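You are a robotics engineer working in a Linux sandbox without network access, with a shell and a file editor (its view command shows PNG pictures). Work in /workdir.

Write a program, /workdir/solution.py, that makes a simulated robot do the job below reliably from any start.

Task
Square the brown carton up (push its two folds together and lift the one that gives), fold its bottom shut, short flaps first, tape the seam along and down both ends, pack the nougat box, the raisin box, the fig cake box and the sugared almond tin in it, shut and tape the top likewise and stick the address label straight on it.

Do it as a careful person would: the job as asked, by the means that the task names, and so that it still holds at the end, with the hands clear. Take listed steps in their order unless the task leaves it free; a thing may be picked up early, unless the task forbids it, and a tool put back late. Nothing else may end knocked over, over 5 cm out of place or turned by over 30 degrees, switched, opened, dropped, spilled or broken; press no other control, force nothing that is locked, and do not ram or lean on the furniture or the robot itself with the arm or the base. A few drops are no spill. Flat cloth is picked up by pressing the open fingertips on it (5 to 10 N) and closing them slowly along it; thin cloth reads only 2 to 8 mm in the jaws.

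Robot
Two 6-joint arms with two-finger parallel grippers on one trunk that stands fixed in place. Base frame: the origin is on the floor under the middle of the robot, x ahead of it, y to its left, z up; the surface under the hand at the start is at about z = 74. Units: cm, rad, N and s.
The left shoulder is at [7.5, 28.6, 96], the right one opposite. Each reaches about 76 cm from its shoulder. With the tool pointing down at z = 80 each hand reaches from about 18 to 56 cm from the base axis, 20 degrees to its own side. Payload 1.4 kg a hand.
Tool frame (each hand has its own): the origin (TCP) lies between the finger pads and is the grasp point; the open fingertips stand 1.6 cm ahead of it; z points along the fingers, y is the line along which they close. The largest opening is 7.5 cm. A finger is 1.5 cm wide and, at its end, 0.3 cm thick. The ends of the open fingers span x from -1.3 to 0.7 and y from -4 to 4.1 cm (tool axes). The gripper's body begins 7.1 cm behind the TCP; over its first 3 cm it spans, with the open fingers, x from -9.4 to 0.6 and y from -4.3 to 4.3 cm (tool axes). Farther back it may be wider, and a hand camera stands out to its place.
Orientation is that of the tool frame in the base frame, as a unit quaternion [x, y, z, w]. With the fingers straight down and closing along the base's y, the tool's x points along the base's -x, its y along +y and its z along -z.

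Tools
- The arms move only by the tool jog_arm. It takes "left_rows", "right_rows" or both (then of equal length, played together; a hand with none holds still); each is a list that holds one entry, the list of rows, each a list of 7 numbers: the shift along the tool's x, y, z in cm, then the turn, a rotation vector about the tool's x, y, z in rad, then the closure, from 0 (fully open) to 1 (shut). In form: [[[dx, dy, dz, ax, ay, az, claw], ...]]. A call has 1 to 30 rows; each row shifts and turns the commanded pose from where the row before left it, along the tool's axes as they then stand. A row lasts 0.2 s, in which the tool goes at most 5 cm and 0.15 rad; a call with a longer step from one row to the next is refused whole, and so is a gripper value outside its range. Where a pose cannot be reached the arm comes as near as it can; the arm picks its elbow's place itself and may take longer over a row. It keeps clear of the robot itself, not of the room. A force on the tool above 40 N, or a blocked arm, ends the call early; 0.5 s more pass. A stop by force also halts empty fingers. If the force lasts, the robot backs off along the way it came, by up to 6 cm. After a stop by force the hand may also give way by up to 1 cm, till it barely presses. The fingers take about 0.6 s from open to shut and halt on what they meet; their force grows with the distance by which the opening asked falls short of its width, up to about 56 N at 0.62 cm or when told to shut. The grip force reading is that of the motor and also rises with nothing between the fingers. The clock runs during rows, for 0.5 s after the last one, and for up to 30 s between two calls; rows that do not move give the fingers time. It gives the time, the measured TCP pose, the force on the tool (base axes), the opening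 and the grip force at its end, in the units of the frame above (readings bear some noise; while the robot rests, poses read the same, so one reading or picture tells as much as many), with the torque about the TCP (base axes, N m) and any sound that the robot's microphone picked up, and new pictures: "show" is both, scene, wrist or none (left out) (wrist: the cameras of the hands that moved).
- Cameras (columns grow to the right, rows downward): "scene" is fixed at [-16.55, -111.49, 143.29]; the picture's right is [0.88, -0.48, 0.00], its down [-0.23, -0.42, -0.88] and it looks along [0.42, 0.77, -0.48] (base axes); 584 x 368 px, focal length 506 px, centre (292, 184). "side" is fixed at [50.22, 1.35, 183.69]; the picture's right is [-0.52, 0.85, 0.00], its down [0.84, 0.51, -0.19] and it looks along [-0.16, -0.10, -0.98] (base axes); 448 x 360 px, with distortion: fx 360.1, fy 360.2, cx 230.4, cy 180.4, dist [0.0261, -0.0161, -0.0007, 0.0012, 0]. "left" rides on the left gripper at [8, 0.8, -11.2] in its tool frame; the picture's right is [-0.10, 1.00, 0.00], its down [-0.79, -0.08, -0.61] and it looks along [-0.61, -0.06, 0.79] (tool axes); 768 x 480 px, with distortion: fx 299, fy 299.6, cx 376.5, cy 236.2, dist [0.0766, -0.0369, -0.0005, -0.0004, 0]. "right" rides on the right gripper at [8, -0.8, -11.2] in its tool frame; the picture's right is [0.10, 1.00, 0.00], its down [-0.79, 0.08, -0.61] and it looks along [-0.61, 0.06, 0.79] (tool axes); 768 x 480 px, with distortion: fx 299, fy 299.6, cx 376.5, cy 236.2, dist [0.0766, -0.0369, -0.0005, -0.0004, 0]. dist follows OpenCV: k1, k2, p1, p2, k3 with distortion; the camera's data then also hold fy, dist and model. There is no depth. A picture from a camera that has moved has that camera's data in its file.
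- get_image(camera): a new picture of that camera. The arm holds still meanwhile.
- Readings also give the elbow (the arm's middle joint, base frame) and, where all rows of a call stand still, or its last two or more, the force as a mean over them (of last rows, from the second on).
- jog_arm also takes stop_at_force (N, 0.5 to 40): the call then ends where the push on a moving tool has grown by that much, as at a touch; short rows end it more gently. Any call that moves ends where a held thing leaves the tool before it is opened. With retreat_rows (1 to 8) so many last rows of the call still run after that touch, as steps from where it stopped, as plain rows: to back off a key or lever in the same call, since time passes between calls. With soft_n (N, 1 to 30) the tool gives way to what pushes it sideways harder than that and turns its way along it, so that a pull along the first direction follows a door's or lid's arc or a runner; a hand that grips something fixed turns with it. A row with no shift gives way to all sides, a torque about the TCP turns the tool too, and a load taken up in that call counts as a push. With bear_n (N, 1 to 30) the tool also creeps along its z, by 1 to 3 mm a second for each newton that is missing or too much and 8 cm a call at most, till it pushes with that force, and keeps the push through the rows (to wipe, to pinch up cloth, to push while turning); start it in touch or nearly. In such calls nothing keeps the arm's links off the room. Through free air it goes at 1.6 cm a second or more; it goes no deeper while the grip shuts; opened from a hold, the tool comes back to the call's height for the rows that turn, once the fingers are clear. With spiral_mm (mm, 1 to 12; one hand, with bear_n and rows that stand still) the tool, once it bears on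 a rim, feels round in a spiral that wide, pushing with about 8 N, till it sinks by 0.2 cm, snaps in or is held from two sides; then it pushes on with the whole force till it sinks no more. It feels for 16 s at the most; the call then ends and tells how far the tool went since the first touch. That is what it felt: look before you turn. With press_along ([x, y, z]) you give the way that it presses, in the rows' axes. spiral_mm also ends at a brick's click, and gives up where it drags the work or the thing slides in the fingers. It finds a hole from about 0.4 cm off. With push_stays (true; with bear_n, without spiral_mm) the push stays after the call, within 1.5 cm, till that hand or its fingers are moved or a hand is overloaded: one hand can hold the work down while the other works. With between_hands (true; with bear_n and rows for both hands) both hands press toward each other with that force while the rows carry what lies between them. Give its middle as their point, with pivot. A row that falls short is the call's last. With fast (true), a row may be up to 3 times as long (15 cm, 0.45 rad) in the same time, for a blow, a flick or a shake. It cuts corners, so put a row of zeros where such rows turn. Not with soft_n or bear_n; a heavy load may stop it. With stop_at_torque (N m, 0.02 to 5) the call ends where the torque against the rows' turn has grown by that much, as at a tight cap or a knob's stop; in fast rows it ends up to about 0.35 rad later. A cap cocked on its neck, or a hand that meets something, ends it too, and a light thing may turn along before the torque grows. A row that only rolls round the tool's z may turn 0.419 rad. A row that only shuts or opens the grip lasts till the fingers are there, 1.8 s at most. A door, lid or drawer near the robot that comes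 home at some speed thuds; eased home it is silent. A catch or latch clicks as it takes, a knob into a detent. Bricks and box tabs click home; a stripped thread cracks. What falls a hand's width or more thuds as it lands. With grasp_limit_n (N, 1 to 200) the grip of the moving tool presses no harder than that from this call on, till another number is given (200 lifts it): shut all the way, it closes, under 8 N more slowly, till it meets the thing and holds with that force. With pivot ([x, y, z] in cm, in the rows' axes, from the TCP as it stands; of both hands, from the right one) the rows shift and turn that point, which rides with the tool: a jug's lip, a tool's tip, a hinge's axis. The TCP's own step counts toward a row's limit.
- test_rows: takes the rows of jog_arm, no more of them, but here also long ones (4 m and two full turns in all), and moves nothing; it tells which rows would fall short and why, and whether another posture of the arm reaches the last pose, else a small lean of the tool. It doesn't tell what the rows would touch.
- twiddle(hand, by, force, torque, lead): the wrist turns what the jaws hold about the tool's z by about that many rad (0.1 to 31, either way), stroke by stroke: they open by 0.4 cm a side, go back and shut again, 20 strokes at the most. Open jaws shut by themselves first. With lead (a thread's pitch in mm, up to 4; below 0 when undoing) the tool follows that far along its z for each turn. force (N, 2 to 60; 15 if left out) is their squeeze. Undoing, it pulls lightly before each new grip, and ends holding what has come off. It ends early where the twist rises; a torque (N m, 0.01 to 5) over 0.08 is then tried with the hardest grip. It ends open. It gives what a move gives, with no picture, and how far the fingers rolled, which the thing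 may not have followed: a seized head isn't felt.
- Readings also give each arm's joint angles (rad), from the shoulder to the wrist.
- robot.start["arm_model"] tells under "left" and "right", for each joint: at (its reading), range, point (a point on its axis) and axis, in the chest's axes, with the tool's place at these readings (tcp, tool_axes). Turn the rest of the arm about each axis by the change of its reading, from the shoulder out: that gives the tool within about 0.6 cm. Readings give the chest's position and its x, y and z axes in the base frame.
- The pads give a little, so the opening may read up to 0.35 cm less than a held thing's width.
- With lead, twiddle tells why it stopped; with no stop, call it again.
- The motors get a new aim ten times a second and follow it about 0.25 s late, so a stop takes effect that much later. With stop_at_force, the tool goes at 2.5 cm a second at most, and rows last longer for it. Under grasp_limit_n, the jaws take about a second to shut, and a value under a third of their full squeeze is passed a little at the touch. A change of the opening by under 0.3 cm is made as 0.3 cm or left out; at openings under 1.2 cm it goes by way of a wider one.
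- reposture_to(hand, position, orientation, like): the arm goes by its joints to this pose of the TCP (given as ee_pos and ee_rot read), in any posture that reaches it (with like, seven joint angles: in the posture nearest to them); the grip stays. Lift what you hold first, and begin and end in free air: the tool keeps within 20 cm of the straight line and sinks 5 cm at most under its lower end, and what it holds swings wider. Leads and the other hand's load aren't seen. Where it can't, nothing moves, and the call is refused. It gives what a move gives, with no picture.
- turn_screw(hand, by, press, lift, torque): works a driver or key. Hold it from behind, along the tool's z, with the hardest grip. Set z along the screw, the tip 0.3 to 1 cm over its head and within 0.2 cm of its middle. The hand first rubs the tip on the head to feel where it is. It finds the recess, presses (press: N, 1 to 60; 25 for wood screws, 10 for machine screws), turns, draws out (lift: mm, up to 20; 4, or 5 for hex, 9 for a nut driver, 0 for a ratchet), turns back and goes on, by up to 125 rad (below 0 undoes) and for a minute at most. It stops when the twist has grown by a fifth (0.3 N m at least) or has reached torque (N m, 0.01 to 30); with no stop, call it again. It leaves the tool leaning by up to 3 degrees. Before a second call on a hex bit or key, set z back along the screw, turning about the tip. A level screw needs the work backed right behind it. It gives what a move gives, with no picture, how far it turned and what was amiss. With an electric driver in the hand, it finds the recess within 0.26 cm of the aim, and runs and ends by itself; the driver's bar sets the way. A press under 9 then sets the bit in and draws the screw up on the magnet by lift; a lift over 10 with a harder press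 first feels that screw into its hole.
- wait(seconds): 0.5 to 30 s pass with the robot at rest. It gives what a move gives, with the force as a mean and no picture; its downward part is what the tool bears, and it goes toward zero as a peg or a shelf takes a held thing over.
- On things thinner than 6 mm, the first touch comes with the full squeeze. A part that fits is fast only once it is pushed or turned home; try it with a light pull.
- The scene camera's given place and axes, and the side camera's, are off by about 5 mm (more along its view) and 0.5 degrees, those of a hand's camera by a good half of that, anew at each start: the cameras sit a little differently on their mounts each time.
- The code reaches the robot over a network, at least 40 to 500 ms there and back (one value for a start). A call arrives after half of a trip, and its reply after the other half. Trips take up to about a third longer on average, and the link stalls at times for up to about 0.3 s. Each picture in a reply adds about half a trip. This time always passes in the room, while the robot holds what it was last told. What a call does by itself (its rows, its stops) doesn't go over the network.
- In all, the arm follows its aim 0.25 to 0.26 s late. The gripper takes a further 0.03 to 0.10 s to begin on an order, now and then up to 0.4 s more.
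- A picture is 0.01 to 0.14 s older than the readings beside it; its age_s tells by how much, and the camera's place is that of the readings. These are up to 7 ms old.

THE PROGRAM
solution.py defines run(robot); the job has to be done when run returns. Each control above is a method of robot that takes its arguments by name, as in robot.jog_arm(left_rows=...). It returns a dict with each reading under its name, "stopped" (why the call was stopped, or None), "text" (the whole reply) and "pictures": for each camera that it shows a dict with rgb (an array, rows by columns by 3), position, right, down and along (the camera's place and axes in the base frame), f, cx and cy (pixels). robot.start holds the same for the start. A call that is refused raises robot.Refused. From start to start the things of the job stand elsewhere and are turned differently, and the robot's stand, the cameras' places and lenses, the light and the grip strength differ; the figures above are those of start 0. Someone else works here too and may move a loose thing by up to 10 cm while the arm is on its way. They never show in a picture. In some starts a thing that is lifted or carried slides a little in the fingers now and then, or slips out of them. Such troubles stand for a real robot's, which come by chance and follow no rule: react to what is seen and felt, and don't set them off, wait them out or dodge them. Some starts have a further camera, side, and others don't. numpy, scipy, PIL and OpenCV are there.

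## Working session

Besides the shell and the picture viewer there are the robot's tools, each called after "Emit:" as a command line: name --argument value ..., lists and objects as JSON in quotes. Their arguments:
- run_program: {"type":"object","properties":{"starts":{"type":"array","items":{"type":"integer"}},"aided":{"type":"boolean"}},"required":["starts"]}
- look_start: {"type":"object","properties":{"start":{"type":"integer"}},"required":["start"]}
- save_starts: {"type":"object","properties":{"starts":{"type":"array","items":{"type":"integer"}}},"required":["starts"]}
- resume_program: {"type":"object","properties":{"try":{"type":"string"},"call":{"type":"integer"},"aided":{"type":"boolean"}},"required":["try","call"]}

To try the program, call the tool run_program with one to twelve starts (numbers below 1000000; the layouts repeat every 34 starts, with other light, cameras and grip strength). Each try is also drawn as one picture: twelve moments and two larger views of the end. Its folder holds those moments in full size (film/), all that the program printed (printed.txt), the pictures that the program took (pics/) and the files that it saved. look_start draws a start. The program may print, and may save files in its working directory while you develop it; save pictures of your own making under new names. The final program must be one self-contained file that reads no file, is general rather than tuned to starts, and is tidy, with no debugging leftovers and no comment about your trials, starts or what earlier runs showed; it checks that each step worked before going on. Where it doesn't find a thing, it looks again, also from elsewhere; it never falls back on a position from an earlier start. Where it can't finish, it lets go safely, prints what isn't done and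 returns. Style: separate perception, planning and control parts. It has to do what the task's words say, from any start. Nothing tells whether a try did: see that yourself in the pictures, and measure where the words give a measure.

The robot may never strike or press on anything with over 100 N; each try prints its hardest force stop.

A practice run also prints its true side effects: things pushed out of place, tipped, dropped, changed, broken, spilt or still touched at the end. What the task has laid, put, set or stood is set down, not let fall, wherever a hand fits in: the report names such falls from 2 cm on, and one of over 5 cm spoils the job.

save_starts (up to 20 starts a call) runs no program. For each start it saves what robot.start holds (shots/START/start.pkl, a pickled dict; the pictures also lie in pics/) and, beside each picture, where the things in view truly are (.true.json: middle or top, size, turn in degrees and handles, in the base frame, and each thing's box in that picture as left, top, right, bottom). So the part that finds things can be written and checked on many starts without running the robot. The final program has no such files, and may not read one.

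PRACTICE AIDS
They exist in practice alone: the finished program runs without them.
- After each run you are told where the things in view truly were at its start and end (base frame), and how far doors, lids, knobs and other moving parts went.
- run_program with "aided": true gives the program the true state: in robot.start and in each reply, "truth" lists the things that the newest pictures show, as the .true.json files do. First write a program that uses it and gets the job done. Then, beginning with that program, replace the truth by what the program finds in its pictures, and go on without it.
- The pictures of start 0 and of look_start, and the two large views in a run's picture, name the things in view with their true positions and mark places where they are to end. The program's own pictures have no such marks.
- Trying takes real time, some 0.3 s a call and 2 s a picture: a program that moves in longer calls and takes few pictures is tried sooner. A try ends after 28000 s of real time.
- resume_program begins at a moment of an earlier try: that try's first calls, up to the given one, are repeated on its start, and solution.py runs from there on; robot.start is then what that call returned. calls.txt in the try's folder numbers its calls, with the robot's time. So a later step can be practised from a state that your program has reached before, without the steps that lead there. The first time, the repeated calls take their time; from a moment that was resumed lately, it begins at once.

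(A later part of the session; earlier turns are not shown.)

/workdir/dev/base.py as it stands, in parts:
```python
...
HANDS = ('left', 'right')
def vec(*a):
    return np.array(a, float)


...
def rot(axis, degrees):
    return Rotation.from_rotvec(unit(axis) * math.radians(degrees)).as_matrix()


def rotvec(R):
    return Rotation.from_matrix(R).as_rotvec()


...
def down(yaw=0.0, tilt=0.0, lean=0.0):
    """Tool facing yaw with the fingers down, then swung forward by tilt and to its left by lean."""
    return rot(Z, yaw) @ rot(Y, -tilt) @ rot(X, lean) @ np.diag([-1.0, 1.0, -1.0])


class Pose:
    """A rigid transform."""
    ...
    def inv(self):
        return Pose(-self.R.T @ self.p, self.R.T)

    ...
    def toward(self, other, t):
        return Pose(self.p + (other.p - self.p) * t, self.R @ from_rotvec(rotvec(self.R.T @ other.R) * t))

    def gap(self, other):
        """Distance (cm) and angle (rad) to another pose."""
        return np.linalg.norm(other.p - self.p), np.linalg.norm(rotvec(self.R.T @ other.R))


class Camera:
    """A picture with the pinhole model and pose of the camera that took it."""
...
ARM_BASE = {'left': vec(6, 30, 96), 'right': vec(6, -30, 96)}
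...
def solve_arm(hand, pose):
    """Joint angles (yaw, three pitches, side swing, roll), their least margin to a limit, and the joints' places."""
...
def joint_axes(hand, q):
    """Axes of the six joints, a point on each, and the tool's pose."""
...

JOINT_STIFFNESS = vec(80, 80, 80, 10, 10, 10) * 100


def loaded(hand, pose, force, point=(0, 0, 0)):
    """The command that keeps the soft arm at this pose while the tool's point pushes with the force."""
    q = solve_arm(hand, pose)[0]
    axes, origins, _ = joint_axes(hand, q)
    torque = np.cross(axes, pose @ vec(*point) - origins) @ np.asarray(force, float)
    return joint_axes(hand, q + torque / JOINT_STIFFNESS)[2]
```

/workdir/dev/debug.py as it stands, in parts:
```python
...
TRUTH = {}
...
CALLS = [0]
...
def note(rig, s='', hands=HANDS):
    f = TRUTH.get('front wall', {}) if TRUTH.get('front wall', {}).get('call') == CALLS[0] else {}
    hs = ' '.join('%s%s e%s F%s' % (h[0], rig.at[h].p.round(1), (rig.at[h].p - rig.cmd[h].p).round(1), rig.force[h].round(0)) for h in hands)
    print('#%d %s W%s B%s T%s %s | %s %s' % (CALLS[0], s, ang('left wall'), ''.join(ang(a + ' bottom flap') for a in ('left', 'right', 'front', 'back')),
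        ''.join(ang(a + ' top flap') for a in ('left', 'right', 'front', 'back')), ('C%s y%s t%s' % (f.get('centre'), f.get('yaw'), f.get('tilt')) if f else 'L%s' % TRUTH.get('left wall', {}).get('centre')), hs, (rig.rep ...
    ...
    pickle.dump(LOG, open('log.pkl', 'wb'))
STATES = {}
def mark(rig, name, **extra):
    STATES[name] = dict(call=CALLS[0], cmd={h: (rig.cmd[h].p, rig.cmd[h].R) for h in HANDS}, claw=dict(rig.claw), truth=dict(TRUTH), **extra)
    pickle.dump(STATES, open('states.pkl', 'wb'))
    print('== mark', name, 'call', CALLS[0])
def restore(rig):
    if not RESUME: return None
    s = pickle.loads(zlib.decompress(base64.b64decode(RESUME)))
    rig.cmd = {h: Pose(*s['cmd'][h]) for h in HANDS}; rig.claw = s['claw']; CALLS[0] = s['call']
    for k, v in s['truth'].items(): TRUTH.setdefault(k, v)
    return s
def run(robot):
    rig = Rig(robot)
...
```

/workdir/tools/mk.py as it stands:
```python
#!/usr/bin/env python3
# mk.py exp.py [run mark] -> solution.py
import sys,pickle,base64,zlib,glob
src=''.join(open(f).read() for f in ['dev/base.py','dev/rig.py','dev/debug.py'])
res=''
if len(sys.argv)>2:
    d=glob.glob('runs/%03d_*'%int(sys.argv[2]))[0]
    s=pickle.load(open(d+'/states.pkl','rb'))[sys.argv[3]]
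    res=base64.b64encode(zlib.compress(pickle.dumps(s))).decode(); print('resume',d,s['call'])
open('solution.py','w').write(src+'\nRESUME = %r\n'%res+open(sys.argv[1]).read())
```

```bash
cd /workdir
python3 - <<'EOF'
s=open('/workdir/dev/base.py').read()
s=s[:s.index('JOINT_STIFFNESS')]+'''JOINT_STIFFNESS = vec(80, 80, 80, 10, 10, 10) * 100
TIP = vec(-0.25, 0, 1.6)


def tip_at(point, R):
    """The pose that has the fingertips at the point."""
    return Pose(np.asarray(point, float) - R @ TIP, R)


class Push:
    """A pose at which the tool is to exert a force (base axes) at a point of its own (tool axes)."""

    def __init__(self, pose, force=(0, 0, 0), point=TIP):
        self.pose, self.force, self.point = pose, np.array(force, float), np.array(point, float)

    def torques(self, hand):
        axes, origins, _ = joint_axes(hand, solve_arm(hand, self.pose)[0])
        return np.cross(axes, self.pose @ self.point - origins) @ self.force
'''
open('/workdir/dev/base.py','w').write(s)
open('/workdir/dev/rig.py','w').write('''

class Arm:
    """One arm's wanted state, and the command that brings its soft, rubbing joints there."""

    def __init__(self, hand, pose, claw):
        self.hand, self.claw = hand, claw
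        self.goal = self.cmd = self.at = pose
        self.torque, self.drift, self.trim = np.zeros((3, 6))

    def plan(self, states):
        """Adds to each (pose, torque, claw) the command and the way in which each joint last moved."""
        last, drift, out = solve_arm(self.hand, self.goal)[0], self.drift, []
        for pose, torque, claw in states:
            q = solve_arm(self.hand, pose)[0]
            drift, last = np.clip(drift + (q - last) / 0.004, -1, 1), q
            reach = np.linalg.norm((pose.p - ARM_BASE[self.hand])[:2])
            friction = vec(0.004, 0.006 + 0.0002 * reach, 0.009, 0.007, 0.008, 0.006)
            offset = friction * drift + torque / JOINT_STIFFNESS + self.trim
            command = joint_axes(self.hand, q + offset)[2] @ joint_axes(self.hand, q)[2].inv() @ pose
            out.append((pose, torque, claw, command, drift))
        return out

    def forget(self):
        """The robot has set its command to where the tool is."""
        self.goal = self.cmd = self.at
        self.torque, self.drift, self.trim = np.zeros((3, 6))


class Rig:
    """Both arms and the cameras: turns waypoints into rows and keeps the newest readings."""

    def __init__(self, robot):
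        self.robot = robot
        self.cameras, self.arms, self.short = {}, {}, []
        self.take(robot.start)
        self.arms = {h: Arm(h, self.at[h], float(np.clip(1 - self.gap[h] / 7.5, 0, 1))) for h in HANDS}

    def take(self, reply):
        self.reply = reply
        if 'left_ee_pos' in reply:
            self.at = {h: Pose(reply[h + '_ee_pos'], Rotation.from_quat(reply[h + '_ee_rot']).as_matrix()) for h in HANDS}
            self.force = {h: np.array(reply[h + '_contact_force'], float) for h in HANDS}
            self.gap = {h: reply[h + '_finger_gap'] for h in HANDS}
            for h, arm in self.arms.items():
                arm.at = self.at[h]
        for name, picture in (reply.get('pictures') or {}).items():
            self.cameras[name] = Camera(picture)
        return reply

    def call(self, name, **args):
        return self.take(getattr(self.robot, name)(**args))

    def look(self, name):
        self.call('get_image', camera=name)
        return self.cameras[name]

    def goal(self, hand):
        return self.arms[hand].goal

    def move(self, left=None, right=None, speed=12.0, spin=0.5, show='none', rest=0, **options):
        """Follow waypoints (a Pose or Push, a claw value, or a pair of both); True if the whole way was gone."""
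        ways = {h: w if isinstance(w, list) else [w] for h, w in zip(HANDS, (left, right)) if w is not None}
        track = {h: [(self.arms[h].goal, self.arms[h].torque, self.arms[h].claw)] for h in ways}
        for i in range(max(len(w) for w in ways.values())):
            ends, n = {}, 1
            for h, way in ways.items():
                first = pose, torque, claw = track[h][-1]
                for part in (way[i] if isinstance(way[i], tuple) else (way[i],)) if i < len(way) else ():
                    if isinstance(part, (Pose, Push)):
                        pose, torque = (part, np.zeros(6)) if isinstance(part, Pose) else (part.pose, part.torques(h))
                    else:
                        claw = float(part)
                distance, angle = first[0].gap(pose)
                strain = abs((torque - first[1]) / JOINT_STIFFNESS).max()
                n = max(n, *(math.ceil(v - 1e-6) for v in (5 * distance / speed, 5 * angle / spin, strain / 0.02)))
                ends[h] = first, (pose, torque, claw)
            for h, (a, b) in ends.items():
                track[h] += [(a[0].toward(b[0], k / n), a[1] + (b[1] - a[1]) * k / n, b[2]) for k in range(1, n + 1)]
        plans = {h: self.arms[h].plan(t[1:] + t[-1:] * rest) for h, t in track.items()}
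        self.split_long_rows(plans)
        count = len(next(iter(plans.values())))
        size = math.ceil(count / math.ceil(count / 30))
        return all(self.play({h: p[i:i + size] for h, p in plans.items()}, show if i + size >= count else 'none', options)
                   for i in range(0, count, size))

    def split_long_rows(self, plans):
        i = 0
        while i < len(next(iter(plans.values()))):
            before = {h: p[i - 1][3] if i else self.arms[h].cmd for h, p in plans.items()}
            if any(d > 4.9 or a > 0.148 for d, a in (before[h].gap(p[i][3]) for h, p in plans.items())):
                for h, p in plans.items():
                    p.insert(i, (*p[i][:3], before[h].toward(p[i][3], 0.5), p[i][4]))
            else:
                i += 1

    def play(self, plans, show, options):
        rows = {}
        for h, plan in plans.items():
            commands = [self.arms[h].cmd] + [s[3] for s in plan]
            steps = [a.inv() @ b for a, b in zip(commands, commands[1:])]
            rows[h + '_rows'] = [[[*map(float, d.p), *map(float, rotvec(d.R)), s[2]] for d, s in zip(steps, plan)]]
        reply = self.call('jog_arm', show=show, **rows, **options)
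        stopped = reply['stopped'] or ''
        self.short = [h for h in plans if h + ' hand out of reach' in reply['text']]
        for h, plan in plans.items():
            arm = self.arms[h]
            arm.goal, arm.torque, arm.claw, arm.cmd, arm.drift = plan[-1]
            if stopped or h in self.short:
                arm.forget()
        return not stopped and not self.short

    def settle(self, *hands, show='none', within=0.15, tries=2):
        """In free air: trim the commands till the tools stand at their goals."""
        for _ in range(tries):
            off = [h for h in hands if np.linalg.norm(self.at[h].p - self.goal(h).p) > within]
            if not off:
                break
            for h in off:
                arm = self.arms[h]
                error = solve_arm(h, arm.goal)[0] - solve_arm(h, arm.at)[0]
                arm.trim = arm.trim + error
            self.move(show=show, rest=1, **{h: () for h in off})
''')
s=open('/workdir/dev/debug.py').read()
s=s.replace("(rig.at[h].p - rig.cmd[h].p)","(rig.at[h].p - rig.goal(h).p)")
s=s.replace("cmd={h: (rig.cmd[h].p, rig.cmd[h].R) for h in HANDS}, claw=dict(rig.claw), truth=dict(TRUTH), **extra)","arms={h: _flat(vars(rig.arms[h])) for h in HANDS}, truth=dict(TRUTH), **_flat(extra))")
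s=s.replace("    rig.cmd = {h: Pose(*s['cmd'][h]) for h in HANDS}; rig.claw = s['claw']; CALLS[0] = s['call']\n","    s = _unflat(s)\n    for h in HANDS: vars(rig.arms[h]).update(s['arms'][h])\n    CALLS[0] = s['call']\n")
s=s.replace("STATES = {}\n","""STATES = {}
def _flat(v):
    if isinstance(v, Pose): return ('POSE', v.p, v.R)
    if isinstance(v, dict): return {k: _flat(x) for k, x in v.items()}
    if isinstance(v, list): return [_flat(x) for x in v]
    return v
def _unflat(v):
    if isinstance(v, tuple) and len(v) == 3 and isinstance(v[0], str) and v[0] == 'POSE': return Pose(v[1], v[2])
    if isinstance(v, dict): return {k: _unflat(x) for k, x in v.items()}
    if isinstance(v, list): return [_unflat(x) for x in v]
    return v
""")
open('/workdir/dev/debug.py','w').write(s)
EOF
cat > dev/exp.py <<'EOF'
def experiment(rig, s):
    hx, A, B = 39.9, 6.5, -15.5
    RL = down(-40, 20)
    RR = rot(Z, 10) @ rot(Y, -38) @ down(90)
    y = B - 3
    press = vec(hx + 6, -6, 74.7)
    rig.move(left=(tip_at(press + Z * 12, RL), 1), right=(tip_at((hx - 9, y, 86), RR), 1), speed=20); note(rig, 'up')
    rig.move(left=tip_at(press + Z * 1.5, RL), right=tip_at((hx - 9, y, 75.6), RR), rest=1); note(rig, 'pre')
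    rig.move(left=tip_at(press, RL), right=tip_at((hx - 9, y, 73.6), RR), speed=2.5, rest=1); note(rig, 'touch')
    z0 = (rig.at['right'] @ TIP)[2] + 0.15; print('z0', z0)
    rig.move(left=Push(tip_at(press, RL), (0, 0, -16)), right=tip_at((hx - 9, y, z0), RR), rest=1); note(rig, 'press')
    mark(rig, 'press', z0=z0)
    P = lambda dx, dz, f=(0, 0, 0): Push(tip_at((hx + dx, y, z0 + dz), RR), f)
    rig.move(right=P(-8, 0), speed=2.5, rest=1); note(rig, 'near', ['right'])
    rig.move(right=[P(-7.2, 0), P(-7.2, 0, (3, 0, 0))], speed=2.5, rest=1); note(rig, 'push', ['right'])
    for a, r in [(8, 7.3), (16, 7.3), (30, 7.2), (45, 7), (60, 6.5), (80, 6), (105, 6)]:
        c, sn = math.cos(math.radians(a)), math.sin(math.radians(a))
        f = vec(sn, 0, c) * 2.5 + vec(c, 0, -sn) * 3 * max(0, 1 - a / 70)
        rig.move(right=P(-r * c, r * sn - 0.3, f), speed=4, rest=1, show='scene'); note(rig, 'lift%d' % a, ['right'])
    rig.move(right=P(-7, 6), rest=1, show='scene'); note(rig, 'back', ['right'])
    mark(rig, 'lift', z0=z0)
EOF
python3 tools/mk.py dev/exp.py
```

```text
(no output)
```

Emit:
run_program --starts '[8]' --aided true

```text
start 8: the program ran to its end; ended at 25 s after 14 calls; force stops 1, the hardest at 43 N; side effects: pc carton left is still touched; picture: runs/021_start8/film.png
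truly, at the start (base frame, cm): brown carton middle [44.7, -4.5, 74.2], turned -90.0 degrees; nougat box middle [39.6, 37.1, 75.2], turned -98.0 degrees; brown carton inside top [40.5, -4.5, 81.8], turned -90.0 degrees; raisin box middle [32.9, 23.4, 75.8], turned 22.0 degrees; fig cake box middle [29.1, 12.1, 75.5], turned 95.0 degrees; sugared almond tin middle [50.3, 34.2, 76.9], turned -42.0 degrees; address label middle [55.2, 23.0, 81.5], turned -90.0 degrees; brown carton front bottom flap middle [36.1, -4.5, 74.2], turned to 0.0 degrees (shut 90.0, open 0.0); brown carton left bottom flap middle [36.5, -1.0, 74.8], turned to 0.0 degrees (shut 90.0, open 0.0); brown carton back bottom flap middle [36.1, -19.5, 75.1], turned to 0.0 degrees (shut 90.0, open 0.0); brown carton left wall middle [44.7, -1.0, 74.8], turned to 2.0 degrees (shut 90.0, open 0.0); brown carton right bottom flap middle [36.5, -23.0, 74.4], turned to -0.0 degrees (shut 90.0, open 0.0); label feeder middle [57.8, 23.0, 77.7], turned -90.0 degrees; brown carton back wall middle [44.7, -19.5, 75.1], turned to 178.0 degrees (shut 90.0, open 0.0); brown carton right wall middle [44.7, -23.0, 74.4], turned to 2.0 degrees (shut 90.0, open 0.0); brown carton left top flap middle [52.9, -1.0, 74.8], turned to 0.0 degrees (shut 90.0, open 0.0)
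truly, at the end (base frame, cm): brown carton middle [45.8, -4.1, 74.2], turned -87.0 degrees; nougat box middle [39.6, 37.1, 75.2], turned -98.0 degrees; brown carton inside top [41.6, -4.4, 81.8], turned -87.0 degrees; raisin box middle [32.9, 23.4, 75.8], turned 22.0 degrees; fig cake box middle [29.1, 12.1, 75.5], turned 95.0 degrees; sugared almond tin middle [50.3, 34.2, 76.9], turned -42.0 degrees; address label middle [55.2, 23.0, 81.5], turned -90.0 degrees; brown carton left wall middle [45.6, -0.6, 74.8], turned to 2.0 degrees (shut 90.0, open 0.0); brown carton back bottom flap middle [38.1, -19.6, 75.2], turned to -1.0 degrees (shut 90.0, open 0.0); brown carton front bottom flap middle [37.2, -4.6, 74.2], turned to 0.0 degrees (shut 90.0, open 0.0); brown carton front top flap middle [54.4, -3.6, 74.2], turned to 0.0 degrees (shut 90.0, open 0.0); brown carton left bottom flap middle [37.4, -1.1, 74.8], turned to 0.0 degrees (shut 90.0, open 0.0); brown carton left top flap middle [53.8, -0.1, 74.8], turned to 0.0 degrees (shut 90.0, open 0.0); brown carton right bottom flap middle [38.7, -23.1, 74.4], turned to -0.0 degrees (shut 90.0, open 0.0); brown carton back wall middle [46.7, -19.1, 75.1], turned to 178.0 degrees (shut 90.0, open 0.0); brown carton right wall middle [46.9, -22.6, 74.4], turned to 2.0 degrees (shut 90.0, open 0.0)
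truly, parts that move: brown carton front bottom flap turns from 90 (shut) to 0 (open) degrees: 0 at the start, 0 to 0 on the way, 0 at the end; brown carton left bottom flap turns from 90 (shut) to 0 (open) degrees: 0 at the start, 0 to 0 on the way, 0 at the end; brown carton back bottom flap turns from 90 (shut) to 0 (open) degrees: 0 at the start, -1.2 to 0 on the way, -1 at the end; brown carton left wall turns from 90 (shut) to 0 (open) degrees: 2 at the start, 2 to 2 on the way, 2 at the end; brown carton right bottom flap turns from 90 (shut) to 0 (open) degrees: -0 at the start, -0 to -0 on the way, -0 at the end; brown carton back wall turns from 90 (shut) to 0 (open) degrees: 178 at the start, 178 to 178 on the way, 178 at the end; brown carton right wall turns from 90 (shut) to 0 (open) degrees: 2 at the start, 2 to 2 on the way, 2 at the end; brown carton left top flap turns from 90 (shut) to 0 (open) degrees: 0 at the start, 0 to 0 on the way, 0 at the end
#1 up W   2 B   0  -0   0   0 T   0  ?    0  ?  C[44.7, -4.5, 74.2] y-90.0 t0 | l[45.2 -5.6 88. ] e[-0.1 -0.1 -0.2] F[-2.  3. -0.] r[ 29.8 -18.8  87.3] e[-0.2  0.1  0.1] F[1. 1. 1.] 
#2 pre W   2 B   0  -0   0   0 T   0  ?    0  ?  C[44.7, -4.5, 74.2] y-90.0 t0 | l[45.  -5.4 77.5] e[-0.3  0.1 -0.1] F[0. 0. 1.] r[ 29.9 -19.1  76.9] e[-0.1 -0.2  0.1] F[-0.  1.  1.] 
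#3 touch W   2 B   0  -0   0   0 T   0  ?    0  ?  C[44.7, -4.5, 74.2] y-90.0 t0 | l[45.  -5.5 77.2] e[-0.3  0.   1. ] F[-3.  1.  7.] r[ 29.8 -19.2  75.7] e[-0.2 -0.3  0.8] F[-14.   1.  19.] 
z0 74.56763052811121
#4 press W   2 B   0  -0   0   0 T   0  ?    0  ?  C[44.7, -4.5, 74.2] y-90.0 t0 | l[44.8 -5.4 76.7] e[-0.5  0.1  0.6] F[-0.  1. 21.] r[ 29.7 -19.4  75.8] e[-0.3 -0.5  0. ] F[-1. -0. -2.] 
== mark press call 4
#5 near W   2 B   0  -0   0   0 T   0  ?    0  ?  C[44.7, -4.5, 74.2] y-90.0 t0 | r[ 30.1 -19.4  75.8] e[-0.9 -0.5 -0. ] F[-10.   1.  12.] 
#6 push W   2 B   0  -0   0  -1 T   0  ?    0  ?  C[45.1, -4.4, 74.2] y-88.0 t0 | r[ 30.8 -19.1  76.2] e[0. 0. 0.] F[ 0. -0.  0.] 4 (right hand): the force on the tool passed its limit at 43
#7 lift8 W   2 B   0  -0   0  -1 T   0  ?    0  ?  C[45.8, -4.1, 74.2] y-87.0 t0 | r[ 33.3 -18.2  77.6] e[1.5 0.7 1. ] F[-0.  1. -1.] 
#8 lift16 W   2 B   0  -0   0  -1 T   0  ?    0  ?  C[45.8, -4.1, 74.2] y-87.0 t0 | r[ 33.5 -18.2  78.5] e[1.5 0.7 1. ] F[-1.  0. -1.] 
#9 lift30 W   2 B   0  -0   0  -1 T   0  ?    0  ?  C[45.8, -4.1, 74.2] y-87.0 t0 | r[ 34.1 -18.4  80. ] e[1.4 0.5 0.9] F[-0.  1. -0.] 
#10 lift45 W   2 B   0  -0   0  -1 T   0  ?    0  ?  C[45.8, -4.1, 74.2] y-87.0 t0 | r[ 35.3 -18.4  81.4] e[1.3 0.5 0.9] F[-1.  0. -1.] 
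#11 lift60 W   2 B   0  -0   0  -1 T   0  ?    0  ?  C[45.8, -4.1, 74.2] y-87.0 t0 | r[ 37.  -18.5  82.1] e[1.3 0.4 0.9] F[-1.  0.  0.] 
#12 lift80 W   2 B   0  -0   0  -1 T   0  ?    0  ?  C[45.8, -4.1, 74.2] y-87.0 t0 | r[ 39.  -18.7  81.9] e[1.1 0.2 0.5] F[-1.  0. -0.] 
#13 lift105 W   2 B   0  -0   0  -1 T   0  ?    0  ?  C[45.8, -4.1, 74.2] y-87.0 t0 | r[ 41.2 -18.8  81.3] e[0.6 0.1 0. ] F[-1. -1. -0.] 
#14 back W   2 B   0  -0   0  -1 T   0  ?    0  ?  C[45.8, -4.1, 74.2] y-87.0 t0 | r[ 31.8 -19.2  81.3] e[-0.2 -0.3 -0.6] F[ 1.  1. -1.] 
== mark lift call 14
```

```bash
cd /workdir; ls; ls dev tools runs | head -80
```

```text
dev
pics
runs
shots
solution.py
start0
tools
view
dev:
base.py
debug.py
exp.py
rig.py

runs:
003_start0
005_start0
006_start8
007_start8
008_start8
009_start5
010_start5
011_start5
012_start5
013_start5
014_start5
015_start8
016_start8
017_start8
018_start8
019_start8
020_start103
020_start14
020_start8
021_start8

tools:
common.py
fitbody.py
maps.py
mk.py
mont.py
ov0.py
tapesearch.py
up.py
v.py
```

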